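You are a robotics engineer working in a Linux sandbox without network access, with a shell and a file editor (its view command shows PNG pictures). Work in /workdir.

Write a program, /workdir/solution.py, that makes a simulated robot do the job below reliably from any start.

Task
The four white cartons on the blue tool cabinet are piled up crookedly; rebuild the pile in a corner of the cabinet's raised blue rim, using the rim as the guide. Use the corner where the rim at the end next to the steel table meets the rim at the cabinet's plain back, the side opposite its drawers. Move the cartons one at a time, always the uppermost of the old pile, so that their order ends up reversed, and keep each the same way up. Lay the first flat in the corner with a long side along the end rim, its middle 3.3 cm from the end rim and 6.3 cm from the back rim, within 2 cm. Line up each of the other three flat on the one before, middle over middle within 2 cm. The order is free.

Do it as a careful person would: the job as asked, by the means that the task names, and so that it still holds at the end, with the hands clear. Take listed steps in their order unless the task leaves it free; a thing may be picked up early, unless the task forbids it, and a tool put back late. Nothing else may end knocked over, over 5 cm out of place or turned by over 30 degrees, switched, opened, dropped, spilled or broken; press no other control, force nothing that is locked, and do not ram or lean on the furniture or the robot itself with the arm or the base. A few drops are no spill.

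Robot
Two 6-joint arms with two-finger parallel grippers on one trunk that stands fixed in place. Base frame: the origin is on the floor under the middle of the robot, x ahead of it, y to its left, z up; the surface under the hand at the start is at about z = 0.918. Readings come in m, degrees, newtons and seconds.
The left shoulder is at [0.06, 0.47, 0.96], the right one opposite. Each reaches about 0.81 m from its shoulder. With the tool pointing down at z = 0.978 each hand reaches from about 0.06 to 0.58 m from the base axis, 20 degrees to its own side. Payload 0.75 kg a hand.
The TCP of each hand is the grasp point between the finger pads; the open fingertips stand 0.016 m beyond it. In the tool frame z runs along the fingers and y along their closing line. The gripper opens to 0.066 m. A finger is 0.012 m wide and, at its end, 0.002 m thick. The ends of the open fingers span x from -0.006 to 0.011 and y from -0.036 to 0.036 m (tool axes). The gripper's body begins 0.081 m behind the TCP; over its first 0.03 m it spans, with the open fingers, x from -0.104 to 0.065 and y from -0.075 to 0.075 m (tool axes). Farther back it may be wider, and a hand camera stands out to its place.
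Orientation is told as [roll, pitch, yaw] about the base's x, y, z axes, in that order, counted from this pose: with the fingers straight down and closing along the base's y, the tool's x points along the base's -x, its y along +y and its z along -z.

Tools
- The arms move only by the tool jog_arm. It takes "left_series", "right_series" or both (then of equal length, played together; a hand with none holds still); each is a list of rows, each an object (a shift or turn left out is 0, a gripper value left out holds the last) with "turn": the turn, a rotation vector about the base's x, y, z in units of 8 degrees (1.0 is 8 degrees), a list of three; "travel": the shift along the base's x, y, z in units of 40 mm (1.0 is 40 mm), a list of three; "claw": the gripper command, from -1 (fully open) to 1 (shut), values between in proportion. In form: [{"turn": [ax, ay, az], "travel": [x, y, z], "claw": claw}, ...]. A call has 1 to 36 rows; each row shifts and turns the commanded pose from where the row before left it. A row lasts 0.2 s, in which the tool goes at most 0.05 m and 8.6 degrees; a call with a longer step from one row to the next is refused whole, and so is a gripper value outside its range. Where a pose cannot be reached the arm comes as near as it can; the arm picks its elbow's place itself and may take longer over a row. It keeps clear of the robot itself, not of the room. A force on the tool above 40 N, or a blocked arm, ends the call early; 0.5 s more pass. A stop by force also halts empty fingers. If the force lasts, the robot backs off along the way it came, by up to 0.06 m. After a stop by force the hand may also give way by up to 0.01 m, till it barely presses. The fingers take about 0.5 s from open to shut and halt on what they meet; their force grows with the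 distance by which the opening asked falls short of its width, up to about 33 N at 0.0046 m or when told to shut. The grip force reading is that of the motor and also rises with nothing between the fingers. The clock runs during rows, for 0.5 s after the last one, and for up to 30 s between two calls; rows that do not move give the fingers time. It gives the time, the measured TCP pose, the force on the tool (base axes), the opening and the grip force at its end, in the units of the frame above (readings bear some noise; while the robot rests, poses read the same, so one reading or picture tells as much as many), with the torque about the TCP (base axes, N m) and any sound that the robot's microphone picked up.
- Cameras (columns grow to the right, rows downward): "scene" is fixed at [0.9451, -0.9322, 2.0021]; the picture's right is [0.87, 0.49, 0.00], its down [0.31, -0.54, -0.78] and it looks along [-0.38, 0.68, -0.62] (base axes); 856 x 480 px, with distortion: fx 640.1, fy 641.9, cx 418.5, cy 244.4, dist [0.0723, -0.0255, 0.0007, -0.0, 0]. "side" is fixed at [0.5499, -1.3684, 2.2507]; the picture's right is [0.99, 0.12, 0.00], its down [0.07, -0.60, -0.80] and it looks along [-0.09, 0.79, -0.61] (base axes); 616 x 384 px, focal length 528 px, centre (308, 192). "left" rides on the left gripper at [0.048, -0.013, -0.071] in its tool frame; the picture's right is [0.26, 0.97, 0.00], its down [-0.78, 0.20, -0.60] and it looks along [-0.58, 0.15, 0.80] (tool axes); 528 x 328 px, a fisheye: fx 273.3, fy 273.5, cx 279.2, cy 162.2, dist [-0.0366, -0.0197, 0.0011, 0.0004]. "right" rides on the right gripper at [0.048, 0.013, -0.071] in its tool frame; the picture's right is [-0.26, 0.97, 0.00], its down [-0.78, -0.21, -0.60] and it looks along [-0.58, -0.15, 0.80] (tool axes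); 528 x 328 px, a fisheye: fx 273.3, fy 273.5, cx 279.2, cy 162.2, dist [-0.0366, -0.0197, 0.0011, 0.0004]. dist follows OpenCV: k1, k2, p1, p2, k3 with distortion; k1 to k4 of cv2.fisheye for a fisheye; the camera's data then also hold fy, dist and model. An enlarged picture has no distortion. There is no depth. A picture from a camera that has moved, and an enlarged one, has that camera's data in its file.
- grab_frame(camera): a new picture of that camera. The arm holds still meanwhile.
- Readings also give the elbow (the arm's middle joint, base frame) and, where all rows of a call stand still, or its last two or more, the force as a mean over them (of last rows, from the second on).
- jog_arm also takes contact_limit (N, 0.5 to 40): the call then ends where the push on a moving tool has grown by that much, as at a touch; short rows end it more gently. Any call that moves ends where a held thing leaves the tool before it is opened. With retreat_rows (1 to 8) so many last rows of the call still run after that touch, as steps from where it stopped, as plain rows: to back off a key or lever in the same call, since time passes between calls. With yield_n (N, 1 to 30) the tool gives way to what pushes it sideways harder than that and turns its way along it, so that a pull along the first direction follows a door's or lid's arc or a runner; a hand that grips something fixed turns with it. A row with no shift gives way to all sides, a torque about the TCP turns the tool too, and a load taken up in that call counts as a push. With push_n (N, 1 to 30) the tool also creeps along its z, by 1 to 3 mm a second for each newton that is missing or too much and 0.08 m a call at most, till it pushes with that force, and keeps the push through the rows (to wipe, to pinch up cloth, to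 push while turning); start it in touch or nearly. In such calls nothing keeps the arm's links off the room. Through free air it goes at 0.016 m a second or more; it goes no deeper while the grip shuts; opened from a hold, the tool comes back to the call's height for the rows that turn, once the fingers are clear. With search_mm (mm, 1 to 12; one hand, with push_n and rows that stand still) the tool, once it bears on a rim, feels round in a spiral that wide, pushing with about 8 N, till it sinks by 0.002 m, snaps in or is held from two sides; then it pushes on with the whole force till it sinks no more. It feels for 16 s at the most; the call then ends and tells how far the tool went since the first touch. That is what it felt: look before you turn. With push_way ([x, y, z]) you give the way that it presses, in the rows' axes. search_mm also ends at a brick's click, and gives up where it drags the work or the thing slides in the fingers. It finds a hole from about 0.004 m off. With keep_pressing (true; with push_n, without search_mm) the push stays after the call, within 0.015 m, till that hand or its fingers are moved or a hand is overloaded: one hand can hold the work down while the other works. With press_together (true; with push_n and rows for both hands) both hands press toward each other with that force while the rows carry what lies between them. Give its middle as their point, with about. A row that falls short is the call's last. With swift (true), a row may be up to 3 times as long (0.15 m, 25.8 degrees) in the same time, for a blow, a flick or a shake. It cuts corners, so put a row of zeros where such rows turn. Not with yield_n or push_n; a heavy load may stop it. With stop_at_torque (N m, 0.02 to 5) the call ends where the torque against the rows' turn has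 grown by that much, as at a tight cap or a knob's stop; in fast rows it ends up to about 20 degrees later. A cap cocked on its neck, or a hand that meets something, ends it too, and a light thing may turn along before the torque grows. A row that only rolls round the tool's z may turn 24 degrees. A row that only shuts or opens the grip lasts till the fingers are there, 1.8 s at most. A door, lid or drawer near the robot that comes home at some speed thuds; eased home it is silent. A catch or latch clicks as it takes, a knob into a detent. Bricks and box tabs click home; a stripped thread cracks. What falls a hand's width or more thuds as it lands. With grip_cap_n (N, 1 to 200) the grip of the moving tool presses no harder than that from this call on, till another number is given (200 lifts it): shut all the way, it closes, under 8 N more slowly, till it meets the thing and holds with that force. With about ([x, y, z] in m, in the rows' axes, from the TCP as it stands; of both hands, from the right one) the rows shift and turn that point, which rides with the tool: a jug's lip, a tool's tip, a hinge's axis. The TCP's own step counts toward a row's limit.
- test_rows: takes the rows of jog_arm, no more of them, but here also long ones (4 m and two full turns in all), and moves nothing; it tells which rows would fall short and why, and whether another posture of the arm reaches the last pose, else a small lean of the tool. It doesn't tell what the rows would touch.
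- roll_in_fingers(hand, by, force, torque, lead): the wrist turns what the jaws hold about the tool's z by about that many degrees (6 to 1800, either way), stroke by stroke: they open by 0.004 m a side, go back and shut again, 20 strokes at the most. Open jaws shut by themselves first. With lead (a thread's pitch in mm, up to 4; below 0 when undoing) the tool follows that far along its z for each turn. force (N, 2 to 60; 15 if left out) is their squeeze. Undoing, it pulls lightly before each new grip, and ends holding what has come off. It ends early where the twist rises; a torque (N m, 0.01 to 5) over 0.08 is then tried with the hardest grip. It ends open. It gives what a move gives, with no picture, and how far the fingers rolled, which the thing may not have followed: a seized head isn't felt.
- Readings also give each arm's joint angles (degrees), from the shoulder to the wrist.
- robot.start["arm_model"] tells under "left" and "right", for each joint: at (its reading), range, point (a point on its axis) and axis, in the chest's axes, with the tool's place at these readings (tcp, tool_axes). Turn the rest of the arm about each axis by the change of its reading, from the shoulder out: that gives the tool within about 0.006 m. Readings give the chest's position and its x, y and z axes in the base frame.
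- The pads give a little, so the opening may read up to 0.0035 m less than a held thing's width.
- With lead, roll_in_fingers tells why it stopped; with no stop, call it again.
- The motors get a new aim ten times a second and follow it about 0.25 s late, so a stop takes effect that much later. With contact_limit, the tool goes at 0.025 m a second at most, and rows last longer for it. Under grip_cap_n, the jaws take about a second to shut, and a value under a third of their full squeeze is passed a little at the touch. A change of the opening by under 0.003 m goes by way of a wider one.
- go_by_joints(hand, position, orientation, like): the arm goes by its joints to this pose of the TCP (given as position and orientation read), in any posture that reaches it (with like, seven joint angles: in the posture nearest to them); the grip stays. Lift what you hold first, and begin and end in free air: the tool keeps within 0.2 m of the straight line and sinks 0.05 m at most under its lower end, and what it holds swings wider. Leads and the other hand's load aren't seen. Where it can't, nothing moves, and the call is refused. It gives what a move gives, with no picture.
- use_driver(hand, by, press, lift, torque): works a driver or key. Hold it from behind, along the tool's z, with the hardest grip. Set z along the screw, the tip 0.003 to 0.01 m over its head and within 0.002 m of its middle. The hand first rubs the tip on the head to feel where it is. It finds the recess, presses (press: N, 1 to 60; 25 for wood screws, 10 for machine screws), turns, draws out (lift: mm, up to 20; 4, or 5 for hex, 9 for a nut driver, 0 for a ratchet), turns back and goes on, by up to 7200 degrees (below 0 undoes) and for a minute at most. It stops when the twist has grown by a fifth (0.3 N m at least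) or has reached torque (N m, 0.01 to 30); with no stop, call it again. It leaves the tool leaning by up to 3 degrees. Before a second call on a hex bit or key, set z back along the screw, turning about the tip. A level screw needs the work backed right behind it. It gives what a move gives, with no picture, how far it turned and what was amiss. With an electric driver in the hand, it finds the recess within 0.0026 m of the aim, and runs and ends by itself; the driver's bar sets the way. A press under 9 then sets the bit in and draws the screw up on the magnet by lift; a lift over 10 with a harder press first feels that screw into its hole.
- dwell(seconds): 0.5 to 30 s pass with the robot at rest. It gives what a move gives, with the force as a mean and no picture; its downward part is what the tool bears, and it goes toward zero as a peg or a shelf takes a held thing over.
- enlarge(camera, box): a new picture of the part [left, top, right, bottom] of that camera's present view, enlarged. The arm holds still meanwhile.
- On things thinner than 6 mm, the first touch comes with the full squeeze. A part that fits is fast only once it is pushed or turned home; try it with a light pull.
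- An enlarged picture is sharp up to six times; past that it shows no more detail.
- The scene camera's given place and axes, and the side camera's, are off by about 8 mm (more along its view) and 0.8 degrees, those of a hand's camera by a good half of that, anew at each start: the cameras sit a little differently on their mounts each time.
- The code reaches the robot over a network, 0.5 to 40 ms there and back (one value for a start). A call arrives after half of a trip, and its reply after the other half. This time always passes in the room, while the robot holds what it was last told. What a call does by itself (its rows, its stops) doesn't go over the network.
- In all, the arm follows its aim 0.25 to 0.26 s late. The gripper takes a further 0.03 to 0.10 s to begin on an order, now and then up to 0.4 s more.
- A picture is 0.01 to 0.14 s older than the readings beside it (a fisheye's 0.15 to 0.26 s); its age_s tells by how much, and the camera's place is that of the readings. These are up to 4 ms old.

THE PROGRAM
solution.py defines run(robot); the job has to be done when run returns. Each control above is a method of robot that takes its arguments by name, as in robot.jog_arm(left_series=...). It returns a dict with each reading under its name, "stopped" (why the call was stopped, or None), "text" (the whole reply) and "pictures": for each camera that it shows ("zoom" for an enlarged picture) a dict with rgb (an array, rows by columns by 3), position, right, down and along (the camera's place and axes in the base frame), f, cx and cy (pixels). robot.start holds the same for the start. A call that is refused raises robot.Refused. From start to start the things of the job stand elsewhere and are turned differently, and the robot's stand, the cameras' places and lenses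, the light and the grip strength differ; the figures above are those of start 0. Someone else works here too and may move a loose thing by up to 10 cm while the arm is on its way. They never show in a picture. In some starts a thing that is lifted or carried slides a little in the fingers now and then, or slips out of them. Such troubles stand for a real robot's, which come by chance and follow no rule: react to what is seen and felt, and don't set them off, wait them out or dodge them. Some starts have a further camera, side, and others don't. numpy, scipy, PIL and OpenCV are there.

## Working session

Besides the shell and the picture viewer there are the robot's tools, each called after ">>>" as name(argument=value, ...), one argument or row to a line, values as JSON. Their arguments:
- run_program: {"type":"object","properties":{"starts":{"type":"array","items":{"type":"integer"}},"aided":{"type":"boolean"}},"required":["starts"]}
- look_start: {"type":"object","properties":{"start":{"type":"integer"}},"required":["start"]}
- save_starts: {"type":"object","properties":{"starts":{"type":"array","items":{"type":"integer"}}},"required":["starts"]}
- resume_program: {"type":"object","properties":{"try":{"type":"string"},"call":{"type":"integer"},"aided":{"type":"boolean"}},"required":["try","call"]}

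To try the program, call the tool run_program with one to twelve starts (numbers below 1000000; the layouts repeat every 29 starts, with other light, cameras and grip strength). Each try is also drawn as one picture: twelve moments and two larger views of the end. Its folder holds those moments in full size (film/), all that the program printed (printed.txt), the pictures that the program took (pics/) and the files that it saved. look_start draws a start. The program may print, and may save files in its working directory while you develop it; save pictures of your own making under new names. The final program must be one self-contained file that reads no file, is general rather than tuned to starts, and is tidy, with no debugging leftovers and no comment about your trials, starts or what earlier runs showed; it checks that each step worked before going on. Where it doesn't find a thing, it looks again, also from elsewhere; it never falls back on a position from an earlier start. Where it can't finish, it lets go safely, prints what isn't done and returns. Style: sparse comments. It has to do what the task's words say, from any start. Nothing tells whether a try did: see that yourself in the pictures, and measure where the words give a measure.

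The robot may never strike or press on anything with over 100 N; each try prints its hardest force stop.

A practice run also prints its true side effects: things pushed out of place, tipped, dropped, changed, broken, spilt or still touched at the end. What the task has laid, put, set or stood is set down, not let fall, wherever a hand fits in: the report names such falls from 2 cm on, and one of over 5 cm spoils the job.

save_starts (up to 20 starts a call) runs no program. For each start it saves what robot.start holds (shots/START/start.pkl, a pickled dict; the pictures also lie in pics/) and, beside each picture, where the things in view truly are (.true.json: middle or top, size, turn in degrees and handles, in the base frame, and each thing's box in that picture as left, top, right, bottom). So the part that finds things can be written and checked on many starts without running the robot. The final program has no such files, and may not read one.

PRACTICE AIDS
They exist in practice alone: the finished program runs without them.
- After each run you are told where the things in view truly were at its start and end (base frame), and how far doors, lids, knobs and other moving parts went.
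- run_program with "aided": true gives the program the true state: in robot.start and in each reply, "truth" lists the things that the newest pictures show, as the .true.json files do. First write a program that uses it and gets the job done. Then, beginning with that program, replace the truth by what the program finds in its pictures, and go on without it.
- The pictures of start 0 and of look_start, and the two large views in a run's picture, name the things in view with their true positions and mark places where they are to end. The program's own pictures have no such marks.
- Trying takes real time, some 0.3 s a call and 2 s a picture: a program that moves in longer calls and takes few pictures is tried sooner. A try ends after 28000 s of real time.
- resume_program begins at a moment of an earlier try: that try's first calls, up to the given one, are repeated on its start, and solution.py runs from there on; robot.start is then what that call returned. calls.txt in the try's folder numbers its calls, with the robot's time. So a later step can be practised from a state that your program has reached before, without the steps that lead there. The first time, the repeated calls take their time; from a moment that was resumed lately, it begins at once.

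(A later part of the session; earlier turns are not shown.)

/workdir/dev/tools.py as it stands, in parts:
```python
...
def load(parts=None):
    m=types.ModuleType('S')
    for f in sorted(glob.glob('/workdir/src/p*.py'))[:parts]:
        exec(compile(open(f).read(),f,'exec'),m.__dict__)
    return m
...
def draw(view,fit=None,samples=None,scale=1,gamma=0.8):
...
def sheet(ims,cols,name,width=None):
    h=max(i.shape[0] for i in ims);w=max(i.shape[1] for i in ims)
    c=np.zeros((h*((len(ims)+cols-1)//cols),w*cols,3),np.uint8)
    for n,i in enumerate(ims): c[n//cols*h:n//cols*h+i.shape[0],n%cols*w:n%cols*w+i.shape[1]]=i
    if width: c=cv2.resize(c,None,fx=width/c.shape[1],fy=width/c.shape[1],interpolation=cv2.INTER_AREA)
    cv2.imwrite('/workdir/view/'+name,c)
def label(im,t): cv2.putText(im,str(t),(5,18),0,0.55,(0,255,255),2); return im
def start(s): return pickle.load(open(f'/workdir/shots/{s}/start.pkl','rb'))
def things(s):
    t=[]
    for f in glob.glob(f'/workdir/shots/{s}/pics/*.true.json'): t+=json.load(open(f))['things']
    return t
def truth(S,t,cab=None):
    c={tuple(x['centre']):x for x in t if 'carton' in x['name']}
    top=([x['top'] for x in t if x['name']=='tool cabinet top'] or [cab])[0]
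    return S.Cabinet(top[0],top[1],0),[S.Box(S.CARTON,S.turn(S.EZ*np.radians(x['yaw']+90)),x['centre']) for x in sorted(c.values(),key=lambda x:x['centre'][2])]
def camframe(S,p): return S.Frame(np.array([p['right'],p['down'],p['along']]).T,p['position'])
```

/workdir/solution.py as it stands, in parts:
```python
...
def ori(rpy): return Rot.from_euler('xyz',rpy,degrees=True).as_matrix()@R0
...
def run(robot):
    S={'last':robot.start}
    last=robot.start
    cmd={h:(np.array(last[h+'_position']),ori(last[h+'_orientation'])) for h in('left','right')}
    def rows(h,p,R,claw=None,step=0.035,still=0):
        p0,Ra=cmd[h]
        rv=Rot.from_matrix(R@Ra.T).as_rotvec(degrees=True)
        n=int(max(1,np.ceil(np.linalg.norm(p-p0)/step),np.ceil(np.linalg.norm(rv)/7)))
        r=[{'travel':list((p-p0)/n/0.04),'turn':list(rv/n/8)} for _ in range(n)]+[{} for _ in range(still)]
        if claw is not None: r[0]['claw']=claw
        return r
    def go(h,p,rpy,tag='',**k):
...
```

View /workdir/view/a.png

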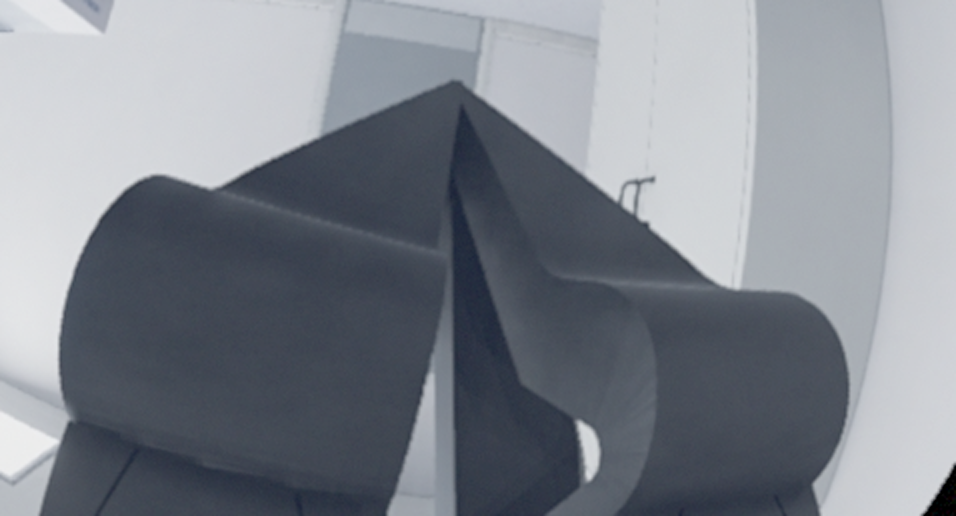

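```bash
cd /workdir; cat > /tmp/f.py <<'E'
from dev.tools import *
from dev.kin import ori
from scipy.optimize import least_squares
S=load(1)
L=pickle.load(open('runs/004_start26/log.pkl','rb')); M=pickle.load(open('runs/005_start13/log.pkl','rb')); 
S.FINGER_TIP[:]=[.0048,.0008,.0165]; S.FINGER_TIP_FAR[:]=[-.0047,.0002,.016]; S.FINGER_BACK[:]=[.016,.0205,-.032]; S.FINGER_ROOT_FAR[:]=[-.014,.006,-.04]
tool=S.Frame()
groups=[[L[8],L[9],L[10],L[11]],[M[1]],[M[2]]]
G=[]
for g in groups:
    c,p,r,t=g[0]
    T=S.Frame(ori(r[c+'_orientation']),r[c+'_position']); cam=camframe(S,p); cam.attach(T); cam.parent=tool
    cam.t=np.array([.0481,.0131*(1 if c=='right' else -1),-.0707])
    G.append((cam,cam.R.copy(),cam.t.copy(),[(S.View(p,cam),gap) for (c,p,r,t),gap in zip(g,(.066,.0495,.033,.0165))]))
for it in range(5):
    data=[];ims=[]
    for cam,R0,t0,vs in G:
        cam.R,cam.t=R0.copy(),t0.copy()
        f=S.Fit(lambda:[s for v,g in vs[:3] for s in S.finger_samples(v,tool,g)],{cam:S.spread(.004,.4)}).solve()
        print(fmt((cam.t-t0)*1000),fmt(S.rotvec(cam.R@R0.T)*57.3,'%5.2f'),fmt(f.support(tool),'%.2f'),fmt(f.doubt(cam)[:3]*1000,'%.2f'))
        for (s,hit),(v,g) in zip(f.matches,vs):
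            o,st=v.edge_offsets(s.uv,s.normal,s.kind,np.full(len(s.uv),5.))
            k=st>.5; data.append((cam,v,g,s.line[k],(s.uv+o[:,None]*s.normal)[k])); ims.append(draw(v,f))
    pts=[S.FINGER_TIP,S.FINGER_BACK,S.FINGER_TIP_FAR,S.FINGER_ROOT_FAR]
    x0=np.r_[np.ravel(pts),np.ravel([np.r_[c.t-t,S.rotvec(c.R@R.T)] for c,R,t,_ in G])]
    def res(x):
        A,C,B,D=x[:12].reshape(4,3); e=[]
        for (cam,R0,t0,_),y in zip(G,x[12:].reshape(-1,6)): cam.t=t0+y[:3]; cam.R=S.turn(y[3:])@R0; e+=[y/np.r_[[.004]*3,[.006]*3]]
        for cam,v,g,line,uv in data:
            for n in range(6):
                a,b=[(A,C),(B,D),(A,B)][n%3]; q=uv[line==n]
                if not len(q): continue
                P=(a+np.linspace(-.2,1.2,150)[:,None]*(b-a)+S.EY*g/2)*[1,(-1,1)[n//3],1]; w=v.project(P)[0]
                i=np.minimum(((q[:,None]-w)**2).sum(-1).argmin(1),148); tt=S.unit(w[i+1]-w[i]); d=q-w[i]; e.append((d[:,0]*tt[:,1]-d[:,1]*tt[:,0])/.5)
        e.append([(C[2]+.032)/1e-4,(D[2]+.04)/1e-4,(B[2]-.016)/1e-4,(A[2]-.016)/1e-4,(A[0]+B[0])/2e-4])
        return np.concatenate(e)
    o=least_squares(res,x0,loss='soft_l1',x_scale=.001)
    for P,y in zip(pts,o.x[:12].reshape(4,3)): P[:]=y
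    print('A C B D',fmt(o.x[:12]*1000),'rms px',np.std(o.fun)*.5)
sheet(ims[:1]+ims[2:],2,'a.png')
E
./py /tmp/f.py | tail -8
```

```text
  -2.7    2.3    1.3 -0.28  0.24 -0.05 0.76 379.00 0.16 0.28 0.24
  -1.4    2.2    4.7 -0.08 -0.28  0.25 0.72 128.00 0.25 0.49 0.35
  -3.5    2.9   -0.9  0.08  0.11 -0.29 0.71 123.00 0.24 0.49 0.33
A C B D    6.5    0.3   16.1   15.7   22.8  -32.0   -6.5    0.2   15.9  -12.0    5.9  -40.0 rms px 1.6041311919709722
  -2.6    2.5    1.2 -0.21  0.26  0.01 0.75 379.00 0.16 0.28 0.23
  -1.3    2.2    4.7 -0.10 -0.27  0.24 0.72 128.00 0.25 0.48 0.35
  -3.4    2.9   -0.8  0.09  0.13 -0.28 0.72 123.00 0.24 0.50 0.34
A C B D    6.5    0.3   16.1   15.9   22.4  -32.0   -6.5    0.2   15.9  -11.9    5.9  -40.0 rms px 1.6033998680749648
```

View /workdir/view/a.png

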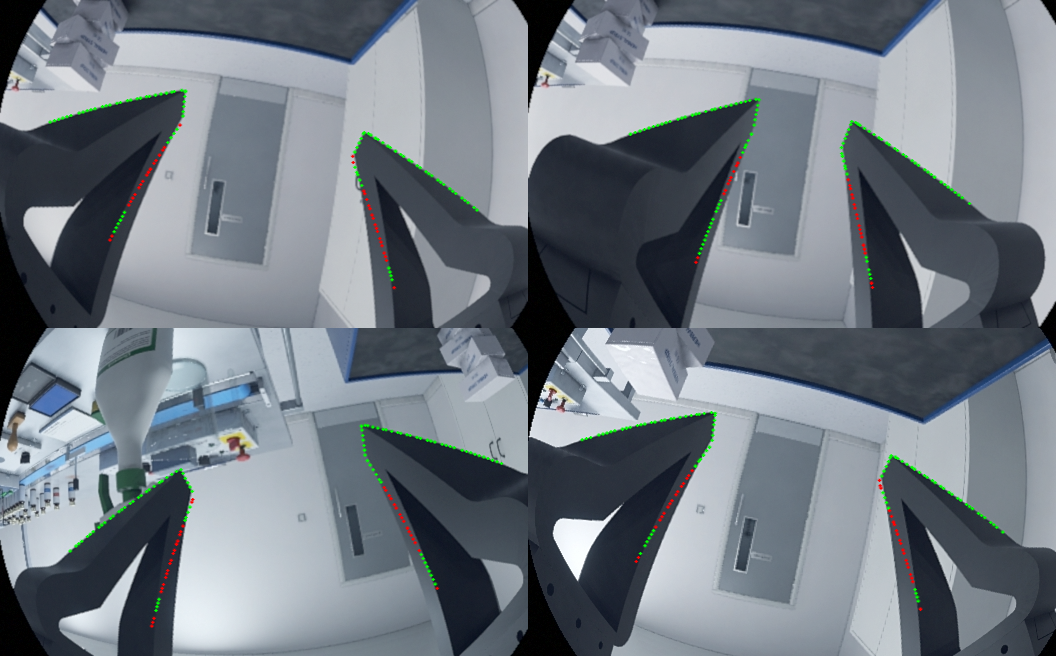

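```bash
cd /workdir; sed -i 's/\[-.014,.006,-.04\]/[-.0195,.006,-.04]/; s/range(5)/range(7)/' /tmp/f.py; ./py /tmp/f.py | tail -8
```

```text
  -4.1    2.3    1.5 -0.30  0.26 -0.03 1.00 395.00 0.14 0.26 0.19
  -2.7    2.1    4.9 -0.12 -0.30  0.20 0.97 132.00 0.21 0.44 0.29
  -4.8    2.9   -0.8  0.09  0.09 -0.29 1.00 128.00 0.21 0.41 0.28
A C B D    5.1    0.3   16.1   14.3   22.9  -32.0   -5.0    0.0   15.9  -24.9    5.5  -40.0 rms px 0.30204016048740145
  -4.1    2.3    1.5 -0.30  0.26 -0.03 1.00 395.00 0.14 0.26 0.19
  -2.7    2.1    4.9 -0.12 -0.30  0.20 0.97 132.00 0.21 0.44 0.29
  -4.8    2.9   -0.8  0.09  0.09 -0.29 1.00 128.00 0.21 0.41 0.28
A C B D    5.1    0.3   16.1   14.3   22.9  -32.0   -5.0    0.0   15.9  -24.9    5.5  -40.0 rms px 0.30190813863521976
```

```bash
cd /workdir; cat > /tmp/f2.py <<'E'
from dev.tools import *
from dev.kin import ori
S=load(1)
S.FINGER_TIP[:]=[.0051,.0003,.016]; S.FINGER_TIP_FAR[:]=[-.005,0,.016]; S.FINGER_BACK[:]=[.0143,.0229,-.032]; S.FINGER_ROOT_FAR[:]=[-.0249,.0055,-.04]
tool=S.Frame(); out=[]; nom=[]
for s in range(40):
  d=start(s)
  for c in ('left','right'):
    p=d['pictures'][c]
    T=S.Frame(ori(d[c+'_orientation']),d[c+'_position']); cam=camframe(S,p); cam.attach(T); cam.parent=tool
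    t0=cam.t.copy(); v=S.View(p,cam); nom.append(t0*[1,1 if c=='right' else -1,1])
    f=S.Fit(lambda:S.finger_samples(v,tool,.066),{cam:S.spread(.005,.3)}).solve()
    out.append(np.r_[(cam.t-t0)*1000,f.support(tool)[0],c=='left'])
out=np.array(out); print(fmt(out[:,3],'%.2f'))
for h in (0,1):
  k=(out[:,3]>.55)&(out[:,4]==h); print(k.sum(),fmt(out[k].mean(0),'%.2f'),fmt(out[k].std(0),'%.2f'),fmt(np.abs(out[k]-out[k].mean(0)).max(0),'%.2f'))
print(np.mean(nom,0),np.std(nom,0))
E
time ./py /tmp/f2.py
```

```text
0.77 0.96 0.73 0.86 0.67 0.97 0.92 0.90 0.85 0.99 0.99 0.82 0.75 0.90 0.79 0.97 0.84 0.94 0.71 0.92 0.97 0.85 0.74 0.94 0.76 0.98 0.68 0.88 0.88 0.93 0.73 0.99 0.70 0.91 0.84 0.98 0.63 0.82 0.78 0.91 0.63 0.88 0.65 0.98 0.66 0.97 0.88 0.94 0.74 0.88 0.74 0.95 0.76 0.90 0.69 0.88 0.80 0.88 0.84 0.92 0.70 0.90 0.70 0.97 0.87 0.92 0.82 0.91 0.89 0.90 0.64 0.92 0.70 1.00 0.67 0.93 0.97 0.95 0.60 0.87
40 -4.02 -0.96 1.58 0.92 0.00 4.81 2.73 4.88 0.05 0.00 12.63 7.17 9.97 0.10 0.00
40 -3.29 -0.11 -0.60 0.77 1.00 3.19 2.51 4.56 0.10 0.00 7.09 6.15 10.93 0.22 0.00
[ 0.04807623  0.01271884 -0.07095415] [0.00037431 0.00035544 0.00033001]
real	0m9.287s
user	0m9.184s
sys	0m0.239s
```

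```bash
cd /workdir; python3 - <<'E'
import re
s=open('src/p1_vision.py').read()
a=s.index('FINGER_TIP = '); b=s.index('LIGHT_ON_DARK, ANY')
s=s[:a]+'''FINGER_TIP = np.array([0.0086, 0.0003, 0.016])
FINGER_TIP_FAR = np.array([-0.0015, 0.0, 0.016])
FINGER_BACK = np.array([0.0178, 0.0229, -0.032])
FINGER_ROOT_FAR = np.array([-0.0214, 0.0055, -0.040])
FINGER_HULL = np.array([[0.0095, 0.001, 0.017], [-0.0025, -0.0005, 0.017], [-0.035, 0.008, -0.075],
                        [0.0190, 0.024, -0.032], [0.026, 0.032, -0.046], [0.026, 0.008, -0.046],
                        [0.020, 0.036, -0.075], [0.020, 0.008, -0.075]])

'''+s[b:]
open('src/p1_vision.py','w').write(s)
E
cat > /tmp/f3.py <<'E'
from dev.tools import *
from dev.kin import ori
S=load(1)
from scipy.optimize import least_squares
data=[];ims=[]
for s in range(0,40):
    d=start(s)
    try: cab,cs=truth(S,things(s))
    except: continue
    for c in ('scene','side','left'):
        if c not in d['pictures']: continue
        p=d['pictures'][c]; cam=camframe(S,p); R0,t0=cam.R.copy(),cam.t.copy(); v=S.View(p,cam)
        if c=='left':
            T=S.Frame(ori(d[c+'_orientation']),d[c+'_position']); v.hide_fingers(T,.06)
        f=S.Fit(lambda:S.scene_samples([v],cab,cs),{cam:S.spread(.012,.8 if c!='left' else 3)}).solve()
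        sup=[f.support(o)[0] for o in [cab]+cs]
        if s<6 or sup[0]<.6: print(s,c,fmt((cam.t-t0)*1000),'|',fmt(S.rotvec(cam.R@R0.T)*57.3,'%5.2f'),'|',fmt(sup,'%.2f'))
        if s in (1,4,21) and c!='side': ims.append(label(draw(v,f,scale=1 if c=='scene' else 1.46),s))
        if sup[0]>.6 and sup[-1]>.6: data.append((v,cab,cs,f))
sheet(ims,2,'a.png')
for it in range(3):
    H=np.zeros((4,4));g=np.zeros(4)
    for v,cab,cs,f in data:
        f.refine((3,3)); A=[];b=[]
        for s,hit in f.matches:
            o,st=v.edge_offsets(s.uv,s.normal,s.kind,np.full(len(s.uv),3.))
            J=np.einsum('ni,nij->nj',s.normal,s.jacobian(f.frames))*f.sigma; G=np.einsum('ni,nij->nj',s.normal,s.slope); K=np.zeros((len(o),4))
            if s.owner is cab:
                l=cab.to_local(s.points); ax=(np.abs(l[:,1])/S.MAT[1]>np.abs(l[:,0])/S.MAT[0]).astype(int); i=np.arange(len(o)); outer=np.abs(l[i,ax])>S.MAT[ax]/2+.002
                go=G[i,ax]*np.sign(l[i,ax]); K[i,ax]=go/2; K[:,2]=go*outer; K[:,3]=G[:,2]
            w=np.sqrt(hit*s.weight)/s.sigma; A.append(np.c_[J,K]*w[:,None]); b.append(o*w)
        A=np.concatenate(A);b=np.concatenate(b); N=A.T@A; N[:6,:6]+=np.eye(6); r=A.T@b; r[:6]-=f.x
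        Q=N[6:,:6]@np.linalg.inv(N[:6,:6]); H+=N[6:,6:]-Q@N[:6,6:]; g+=r[6:]-Q@r[:6]
    dx=np.linalg.solve(H,g); S.MAT+=dx[:2]; S.RIM_WIDTH+=dx[2]; S.RIM_HEIGHT+=dx[3]; print(len(data),S.MAT,S.RIM_WIDTH,S.RIM_HEIGHT,np.sqrt(np.diag(np.linalg.inv(H))))
E
time ./py /tmp/f3.py
```

```text
0 scene   -4.2   -3.9  -10.7 | -0.56  0.66 -0.13 | 1.00 0.96 0.79 0.92 0.94
0 side    2.3   -5.2    2.4 | -0.27 -0.27 -0.28 | 1.00 1.00 0.67 0.68 0.86
0 left   -3.2    1.5    4.9 |  0.40  0.39 -2.87 | 0.99 0.90 0.92 0.91 0.91
1 scene   -0.0   -4.4    4.0 |  0.14  0.03  0.74 | 1.00 0.97 0.85 0.81 0.95
1 side   -2.2    1.9    2.1 | -0.37  0.18 -0.30 | 0.99 0.92 0.70 0.95 0.88
1 left    2.7    4.2    5.3 |  0.39  1.46  0.36 | 0.97 0.87 0.80 0.91 0.82
2 scene    5.6   -3.9    2.8 | -0.11 -0.61  0.88 | 1.00 0.88 0.91 0.88 0.94
2 side    7.5  -10.8    0.8 | -0.25  0.32 -0.36 | 0.98 0.92 0.86 0.92 0.93
2 left   -4.1   -3.3    9.7 |  1.07 -0.19  2.26 | 1.00 0.81 0.96 0.90 0.68
3 scene   -2.0    4.2   -0.7 |  0.25 -0.42 -0.13 | 1.00 0.85 0.80 0.89 0.97
3 side   -0.5   11.9    9.7 |  0.63  0.74  0.49 | 0.99 0.73 0.86 0.81 0.97
3 left    0.9    2.2   -5.5 |  3.86 -0.53 -0.09 | 1.00 0.00 0.00 0.00 0.00
4 scene   -2.7   -2.3   -0.8 | -0.62 -0.14 -0.20 | 0.99 0.97 0.78 0.95 0.96
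4 side    5.4   -1.1   -4.6 | -0.02  0.89  0.06 | 0.95 0.91 0.84 0.78 0.96
4 left    0.6   -0.5    3.7 | -4.60  3.08  1.36 | 0.97 0.99 0.81 0.95 0.92
5 scene   -6.6    9.5   -3.6 | -0.77  0.72  0.15 | 1.00 0.65 0.90 0.88 0.97
5 side   -5.7    1.4   -0.7 | -0.16  0.01  0.04 | 0.98 0.98 0.85 0.84 0.94
5 left   -2.8    8.4   -3.3 |  1.12 -0.56  2.51 | 1.00 1.00 0.81 0.00 0.00
104 [0.44274568 0.66334728] 0.009495368121741897 0.00922461840039148 [1.34999988e-04 2.18817874e-04 1.04154199e-04 7.25528195e-05]
104 [0.44325754 0.66400266] 0.009483655387246792 0.008986240856400669 [1.34034653e-04 2.16321872e-04 1.04311811e-04 7.25498822e-05]
104 [0.44331808 0.66413252] 0.009481031510809606 0.008947171291068427 [1.34150735e-04 2.16458943e-04 1.04402540e-04 7.26209064e-05]
real	0m37.063s
user	0m34.420s
sys	0m2.157s
```

View /workdir/view/a.png

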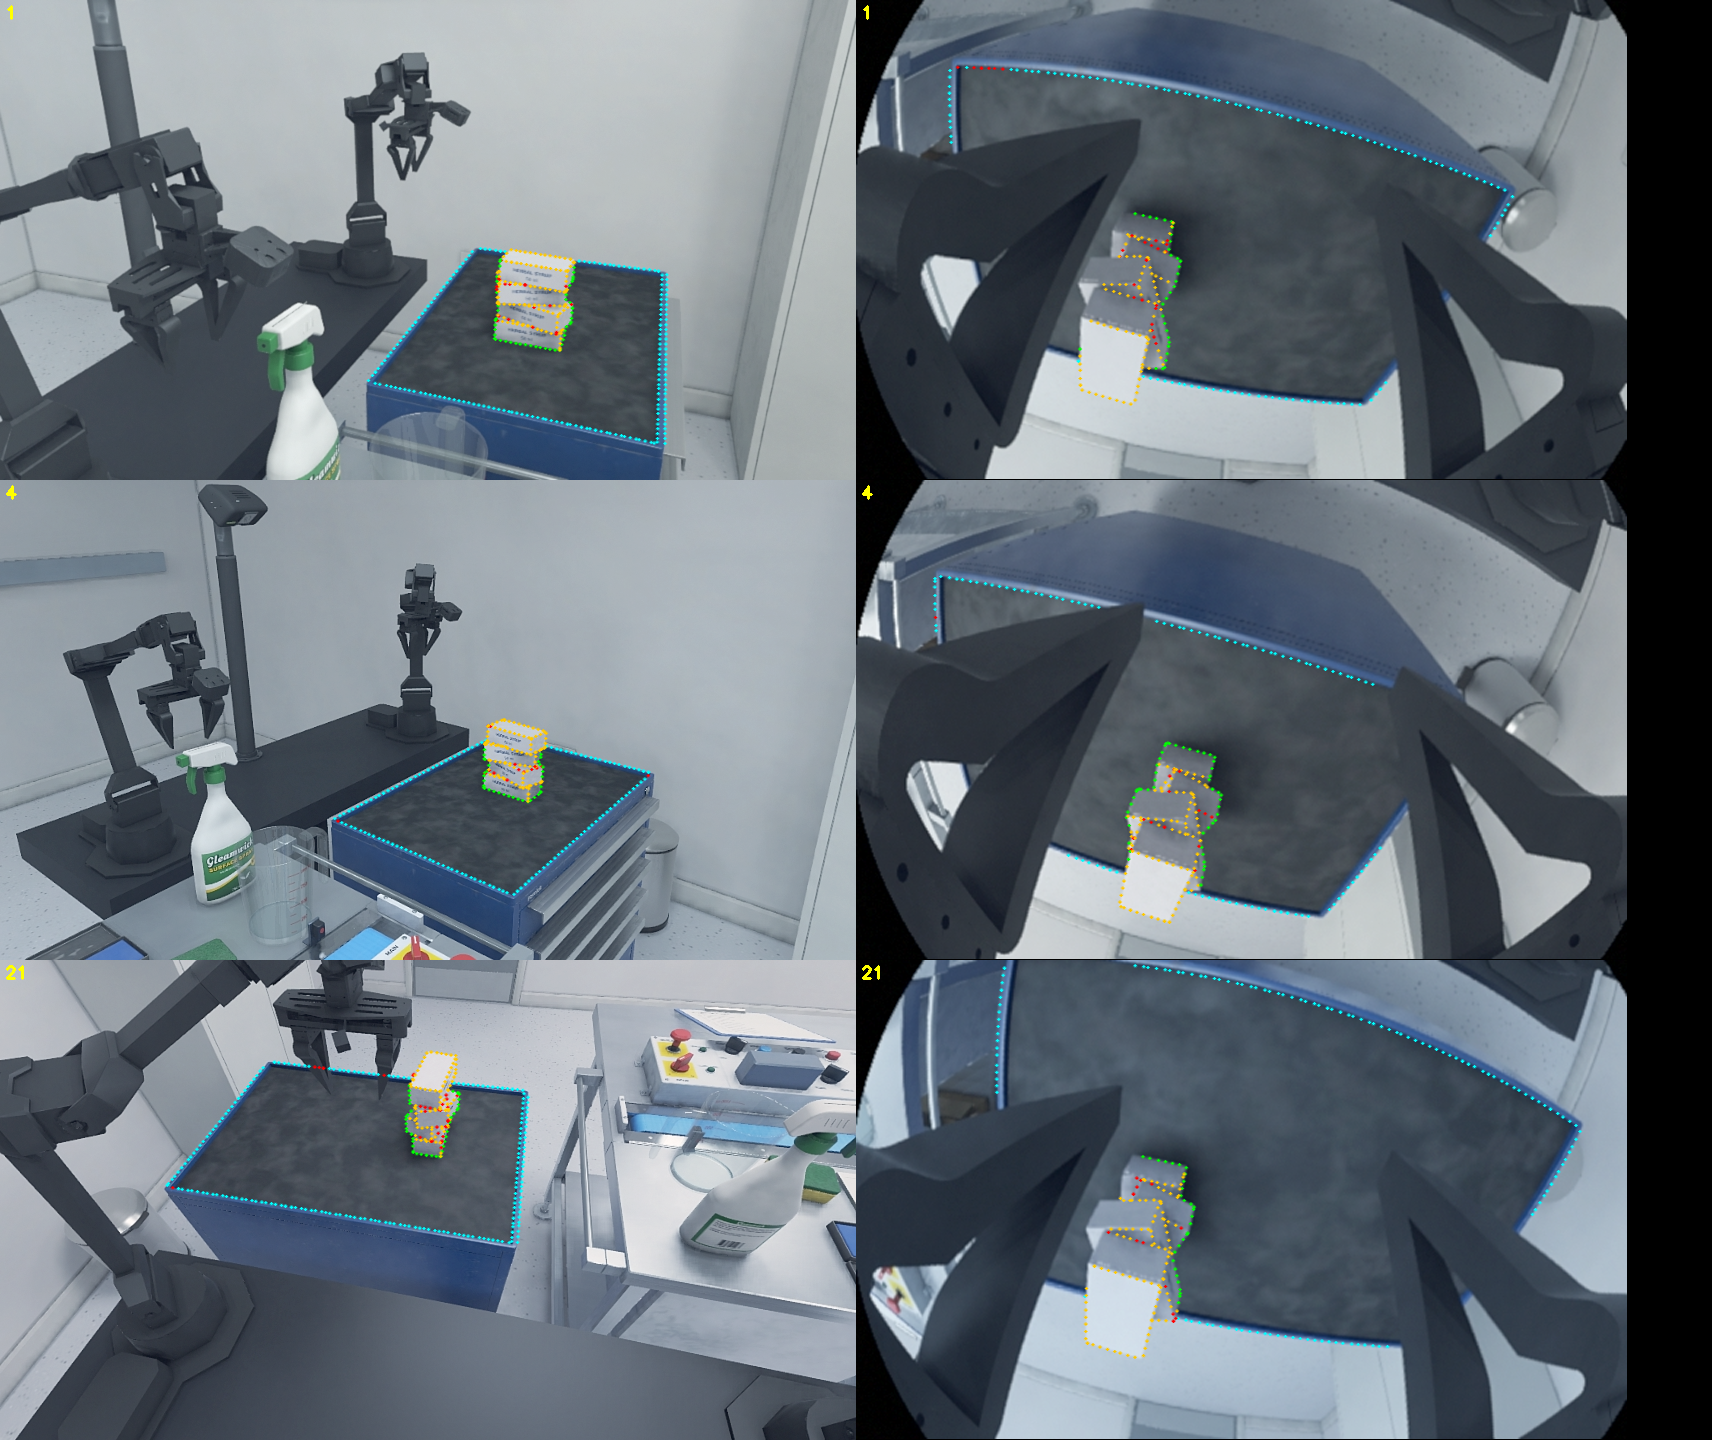

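```bash
cd /workdir; cat > /tmp/f4.py <<'E'
from dev.tools import *
from dev.kin import ori,ik
S=load(1)
S.MAT[:]=[.442,.662]; S.RIM_WIDTH=.009; S.RIM_HEIGHT=.009
ims=[];data=[]
for run,st,cal in (('004_start26',26,{'left':8,'right':21}),('005_start13',13,{'left':2,'right':1})):
    L=pickle.load(open(f'runs/{run}/log.pkl','rb')); cab,cs=truth(S,things(st)); mount={}; err={}
    for c,i in cal.items():
        _,p,r,t=L[i]; T=S.Frame(ori(r[c+'_orientation']),r[c+'_position']); cam=camframe(S,p); cam.attach(T); v=S.View(p,cam)
        R0,t0=cam.R.copy(),cam.t.copy()
        f=S.Fit(lambda:S.finger_samples(v,T,.066),{cam:S.spread(.0045,.4)}).solve(); mount[c]=(R0,t0,cam.R,cam.t); err[c]=(np.eye(3),np.zeros(3))
    for i,(c,p,r,t) in enumerate(L):
        c=c.rstrip('z')
        if c not in cal or r[c+'_finger_gap']<.06: continue
        R0,t0,R1,t1=mount[c]; C=camframe(S,p); Rr=ori(r[c+'_orientation']); tr=np.array(r[c+'_position'])
        T=S.Frame(err[c][0]@Rr,tr+err[c][1]); cam=S.Frame(R1,t1,T); v=S.View(p,cam); v.hide_fingers(T,.066)
        f=S.Fit(lambda:S.scene_samples([v],cab,cs),{T:S.spread(.008,2.5)}).solve()
        sup=[f.support(o)[0] for o in [cab]+cs]; err[c]=(T.R@Rr.T,T.t-tr)
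        print(st,'%2d'%i,c[0],fmt(np.delete(r[c+'_joint angles'],2),'%4.0f'),'|',fmt(err[c][1]*1000,'%5.1f'),'|',fmt(S.rotvec(err[c][0])*57.3,'%5.1f'),'|',fmt(sup,'%.1f'),'|',fmt([f.doubt(T)[:3].max()*1000,f.doubt(T)[3:].max()*57.3],'%.1f'))
        data.append((st,c,Rr,tr,T.R,T.t,f.doubt(T),r[c+'_joint angles']))
        if (st,i) in ((26,15),(26,22),(26,14),(13,5),(13,13),(13,17)): ims.append(label(draw(v,f),(st,i)))
sheet(ims,3,'a.png'); pickle.dump(data,open('/tmp/err.pkl','wb'))
E
time ./py /tmp/f4.py
```

```text
26  2 l   30   -0   73    0  108   31 |  -2.1  -5.6  -0.5 |   0.8  -0.4  -2.6 | 1.0 0.0 0.0 0.0 0.0 | 4.6 0.7
26  7 l   30   -0   73    1  108   30 |   0.5  -1.5  -0.9 |   1.0  -0.4  -2.3 | 1.0 0.0 0.0 0.0 0.0 | 4.8 0.7
26  8 l   50  -27  112  -39   65   57 |   0.0  -0.1   2.1 |   2.4   0.9  -1.6 | 1.0 0.8 0.8 0.7 0.9 | 1.6 0.2
26 13 l   51  -27  112  -40   64   58 |  -0.6   0.0   1.8 |   2.5  -0.5  -1.8 | 1.0 0.8 0.6 0.8 0.9 | 1.7 0.2
26 14 l   54    2   98  -59   49   77 |  -4.5   4.3   3.8 |   2.4  -0.5  -1.8 | 1.0 0.0 0.0 0.9 0.9 | 1.0 0.2
26 15 l   53   40   42  -48   59   58 |  -1.6  -1.3   2.7 |   2.8  -0.6  -1.6 | 1.0 0.0 0.0 0.9 1.0 | 0.5 0.2
26 16 l   30   -1   74    0  107   30 |   3.2  -4.6  -2.6 |   0.8  -1.7  -2.7 | 0.9 0.0 0.0 0.0 0.0 | 5.1 0.7
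26 17 r   52    4   76   -0  100   51 | -10.2   0.5   9.4 |   3.4   1.6  -2.7 | 1.0 1.0 0.9 0.0 1.0 | 3.1 0.4
26 18 r   51    5  100   -0   75   51 |  -3.3   2.8   9.8 |   3.6   1.1  -3.9 | 1.0 0.0 1.0 0.0 0.0 | 4.2 0.5
26 19 r   51    5  100   -0   75   51 |  -5.1   3.6  11.7 |   4.1   1.1  -3.8 | 1.0 0.0 0.0 0.0 0.0 | 4.7 1.6
26 20 r   54    5  106  -18   58   63 |  -4.5   5.6   5.0 |   3.2   4.5  -4.5 | 1.0 0.0 0.0 0.0 0.0 | 6.4 0.9
26 21 r   59   28   82  -48   54   82 | -14.8 -11.5  -1.1 |   4.2   4.5  -2.2 | 0.9 0.9 0.9 0.9 0.8 | 0.5 0.1
26 22 r   55   47   50  -41   60   67 |  -7.0  -1.0  -2.1 |   4.5   2.0  -2.1 | 1.0 0.9 0.8 0.9 0.8 | 0.2 0.1
26 23 r   51   30   44   -8  102   49 |  -2.2   3.0  -3.1 |   3.6   0.8  -2.5 | 1.0 1.0 0.8 0.7 0.9 | 0.8 0.1
13  1 r   92  -26  104  -51  100   82 |   1.0  -5.7   1.5 |  -0.9   2.9   2.6 | 1.0 0.9 1.0 0.9 0.8 | 2.4 0.3
13  2 l   50  -26  112  -40   64   57 |  -7.2  -4.3   1.3 |  -1.3   3.0  -0.2 | 1.0 0.0 0.0 1.0 0.9 | 1.0 0.2
13  3 l   35   -7   69   -0  117   35 |  -0.8  -2.1  -3.8 |  -2.1  -2.4  -1.2 | 1.0 0.8 0.0 1.0 0.0 | 1.3 0.1
13  4 l   47   23   44  -18   96   42 |  -6.8   3.3   2.5 |  -1.6   1.3  -1.1 | 1.0 0.0 0.0 0.9 1.0 | 0.4 0.2
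13  5 l   43   28   45  -16   88   41 |  -9.0  -0.7   9.5 |  -1.5   0.7  -1.2 | 1.0 0.0 0.0 1.0 1.0 | 0.4 0.2
13  6 l   43   30   38  -16   92   39 |  -1.5  -0.3   0.4 |  -1.5   0.7  -1.3 | 0.9 0.0 0.0 0.9 1.0 | 0.4 0.1
13  7 l   43   30   44  -16   88   40 |  -2.0  -0.5   1.8 |  -1.6   0.7  -0.9 | 1.0 0.0 0.0 0.9 1.0 | 0.4 0.2
13  8 l   41   27   51  -16   85   40 |  -2.2  -2.4   0.4 |  -1.6   0.7  -0.9 | 1.0 0.0 0.0 1.0 1.0 | 0.4 0.2
13  9 l   42   28   45  -16   88   40 |  -2.2   1.3   0.7 |  -1.5   0.7  -1.0 | 1.0 0.0 0.0 0.9 1.0 | 0.4 0.2
13 10 l   44   26   51  -17   86   43 |  -0.2  -0.0   0.2 |  -1.6   0.7  -0.6 | 1.0 0.0 0.0 0.9 1.0 | 0.5 0.2
13 11 l   43   28   46  -16   87   41 |  -3.1  -0.8   1.3 |  -1.6   0.6  -1.1 | 1.0 0.0 0.0 0.9 1.0 | 0.4 0.2
13 12 l   52   14   66  -19   86   50 |  11.0  -0.6  -3.0 |  -1.5   1.1  -0.5 | 1.0 1.0 1.0 1.0 1.0 | 0.3 0.1
13 13 l   67   32   65  -28   73   72 |  -0.1  10.0   9.0 |  -1.2   1.5  -0.2 | 1.0 1.0 0.8 0.8 1.0 | 0.4 0.1
13 14 l   27   -5  113    5   65  -25 |  -3.6 -11.8  -0.2 |  -2.5  -1.2   1.2 | 1.0 0.8 0.6 0.8 0.8 | 0.6 0.2
13 15 l   34   -6   69    0  117   35 |   1.5  -3.6  -9.8 |  -2.0  -0.4  -2.6 | 1.0 1.0 0.0 1.0 0.9 | 1.4 0.2
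13 16 r   59   20   48   -1  112   59 |  -4.5  -1.7   4.1 |   1.9  -0.7   3.1 | 1.0 0.0 0.0 0.0 0.0 | 6.7 0.8
13 17 r   63   20   72   -9   84   63 |  -3.1  -1.8  -2.3 |   1.5   0.4   2.6 | 1.0 0.0 0.0 0.0 0.0 | 5.0 0.6
13 18 r   58   25   74   -9   77   60 |  -2.7   0.2  -1.6 |   1.7  -0.5   3.1 | 1.0 0.0 0.0 0.0 0.0 | 7.9 1.0
13 19 r   58   25   71   -9   80   59 |  -3.0   1.7  -3.2 |   1.5   0.1   2.9 | 1.0 0.0 0.0 0.0 0.0 | 7.9 1.0
13 20 r   58   25   74   -9   77   59 |  -2.9   1.0  -2.8 |   1.4  -0.0   2.8 | 1.0 0.0 0.0 0.0 0.0 | 7.9 1.0
13 21 r   57   24   79   -9   75   59 |  -3.7   5.3   3.6 |   1.3   1.1   2.3 | 1.0 0.0 0.0 0.0 0.0 | 7.9 0.7
13 22 r   58   24   74   -9   76   59 |  -3.6   3.6   4.5 |   1.4   1.0   2.3 | 1.0 0.0 0.0 0.0 0.0 | 7.9 1.0
13 23 r   60   24   76   -9   76   62 |  -3.6   4.4   4.2 |   1.3   0.9   2.4 | 1.0 0.0 0.0 0.0 0.0 | 7.9 0.9
13 24 r   58   25   74   -9   76   60 |  -3.7   4.7   3.8 |   1.3   1.1   2.3 | 1.0 0.0 0.0 0.0 0.0 | 7.9 1.0
13 25 r   61   25   80  -14   49   28 |  -3.0   1.6   2.8 |   0.9  -0.2   2.0 | 1.0 0.9 0.9 0.9 1.0 | 0.3 0.1
real	0m7.909s
user	0m7.631s
sys	0m0.198s
```

View /workdir/view/a.png

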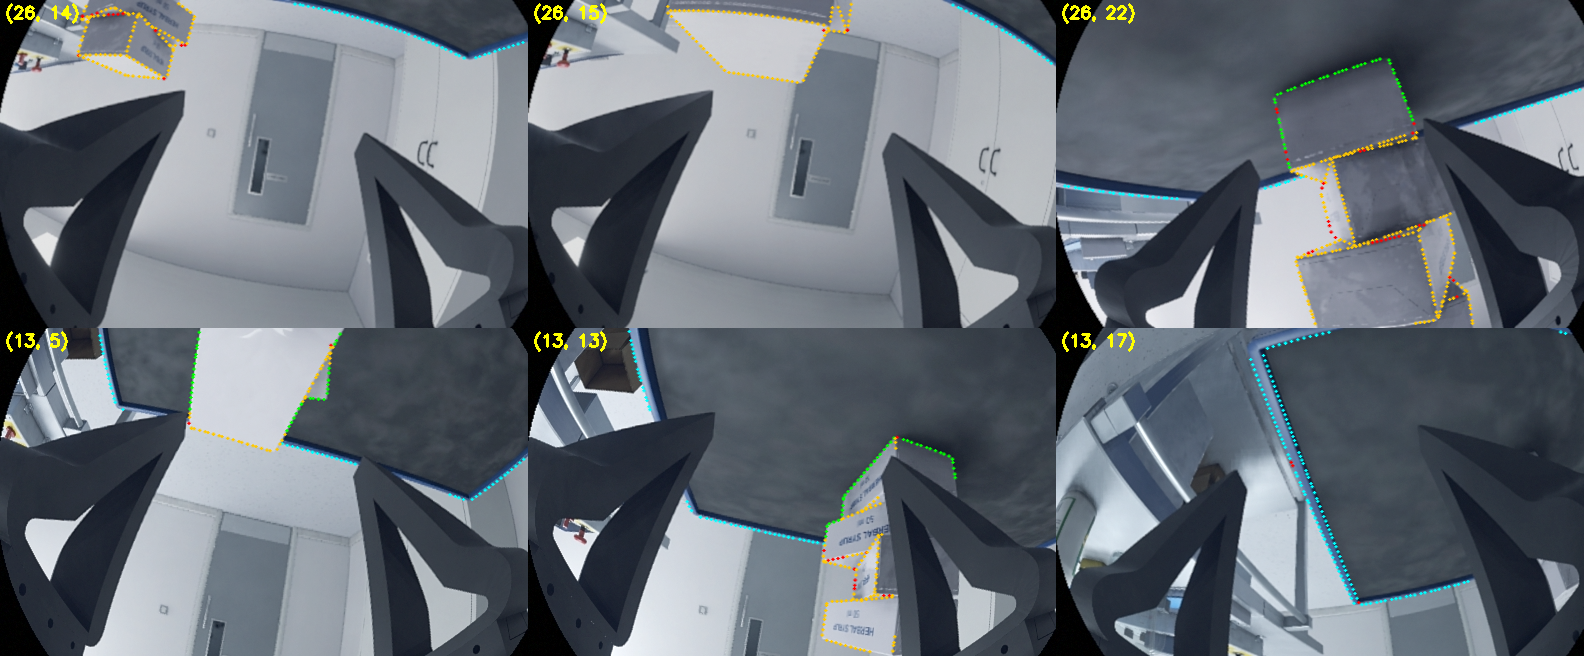

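```bash
cd /workdir; ./py -c "
from dev.kin import *
import pickle
M=pickle.load(open('runs/005_start13/mov.pkl','rb'))
f=lambda v,s='%5.1f':' '.join(s%x for x in v)
for tag,h,p,R,r in M[:3]:
    q=ik(h,np.array(r[h+'_position']),ori(r[h+'_orientation'])); qc=ik(h,p,R)
    print(h[0],f(qc),'|',f(qc-q,'%4.1f'),'|',f((np.array(r[h+'_position'])-p)*1000,'%4.1f'))
for i in (1,2,3,10,30,45,46): r=M[i][4]; print(i,M[i][1],r['right_position'],r['right_orientation'],r['right_contact_force'])
for i in (45,46,47,48,60,85): r=M[i][4]; print(i,M[i][1],M[i][2],r['left_position'],r['left_orientation'],r['left_contact_force'])
"
```

```text
r   0.0 -19.6  71.0   0.0 128.6   0.0 | -0.7  0.1 -4.2  0.2  3.0 -0.4 |  8.6  1.7 -17.3
r  93.4 -24.7 101.1 -51.3 101.3  81.6 |  1.1  1.0 -2.7 -0.5  1.7 -0.8 |  3.8 -3.5 -10.3
l  51.2 -26.6 112.1 -41.3  64.6  59.3 |  0.7 -0.5  0.4 -1.4  0.2  1.9 |  1.5 -1.4 -2.5
1 right [0.2038, -0.2535, 1.1897] [0.0, -49.8, -0.2] [-1.1, 0.4, 6.0]
2 left [0.2034, -0.2519, 1.1895] [-0.1, -50.1, 0.1] [1.2, -0.3, 4.8]
3 left [0.2033, -0.2518, 1.1891] [-0.2, -50.1, 0.2] [0.4, -1.2, 3.2]
10 left [0.2031, -0.2514, 1.1882] [-0.4, -50.2, 0.5] [-0.9, -1.9, 1.4]
30 left [0.2032, -0.2506, 1.1878] [-0.6, -50.2, 0.7] [-1.0, -4.4, -1.0]
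45 left [0.2032, -0.2503, 1.1876] [-0.7, -50.3, 0.8] [0.8, -1.5, -1.0]
46 right [0.287, -0.099, 1.1366] [-0.6, -0.9, -0.2] [-11.1, -17.6, -14.7]
45 left [0.3 0.3 1.2] [0.3005, 0.303, 1.2042] [-0.4, 0.0, -0.1] [-8.8, 8.0, -14.2]
46 right [ 0.28 -0.1   1.15] [0.3006, 0.3023, 1.2055] [-0.4, 0.0, -0.1] [-8.9, 7.8, -13.1]
47 right [ 0.293 -0.067  1.03 ] [0.3006, 0.3022, 1.2057] [-0.4, 0.0, -0.1] [-8.2, 6.5, -11.9]
48 right [ 0.343 -0.067  0.98 ] [0.3006, 0.3022, 1.2059] [-0.5, 0.0, -0.1] [-6.7, 5.5, -10.0]
60 right [ 0.343 -0.075  0.98 ] [0.3007, 0.3018, 1.2062] [-0.5, 0.0, -0.2] [-3.0, 3.4, -6.2]
85 right [0.36 0.   0.98] [0.3011, 0.301, 1.2058] [-0.4, 0.2, -0.2] [-1.7, 1.8, -1.2]
```

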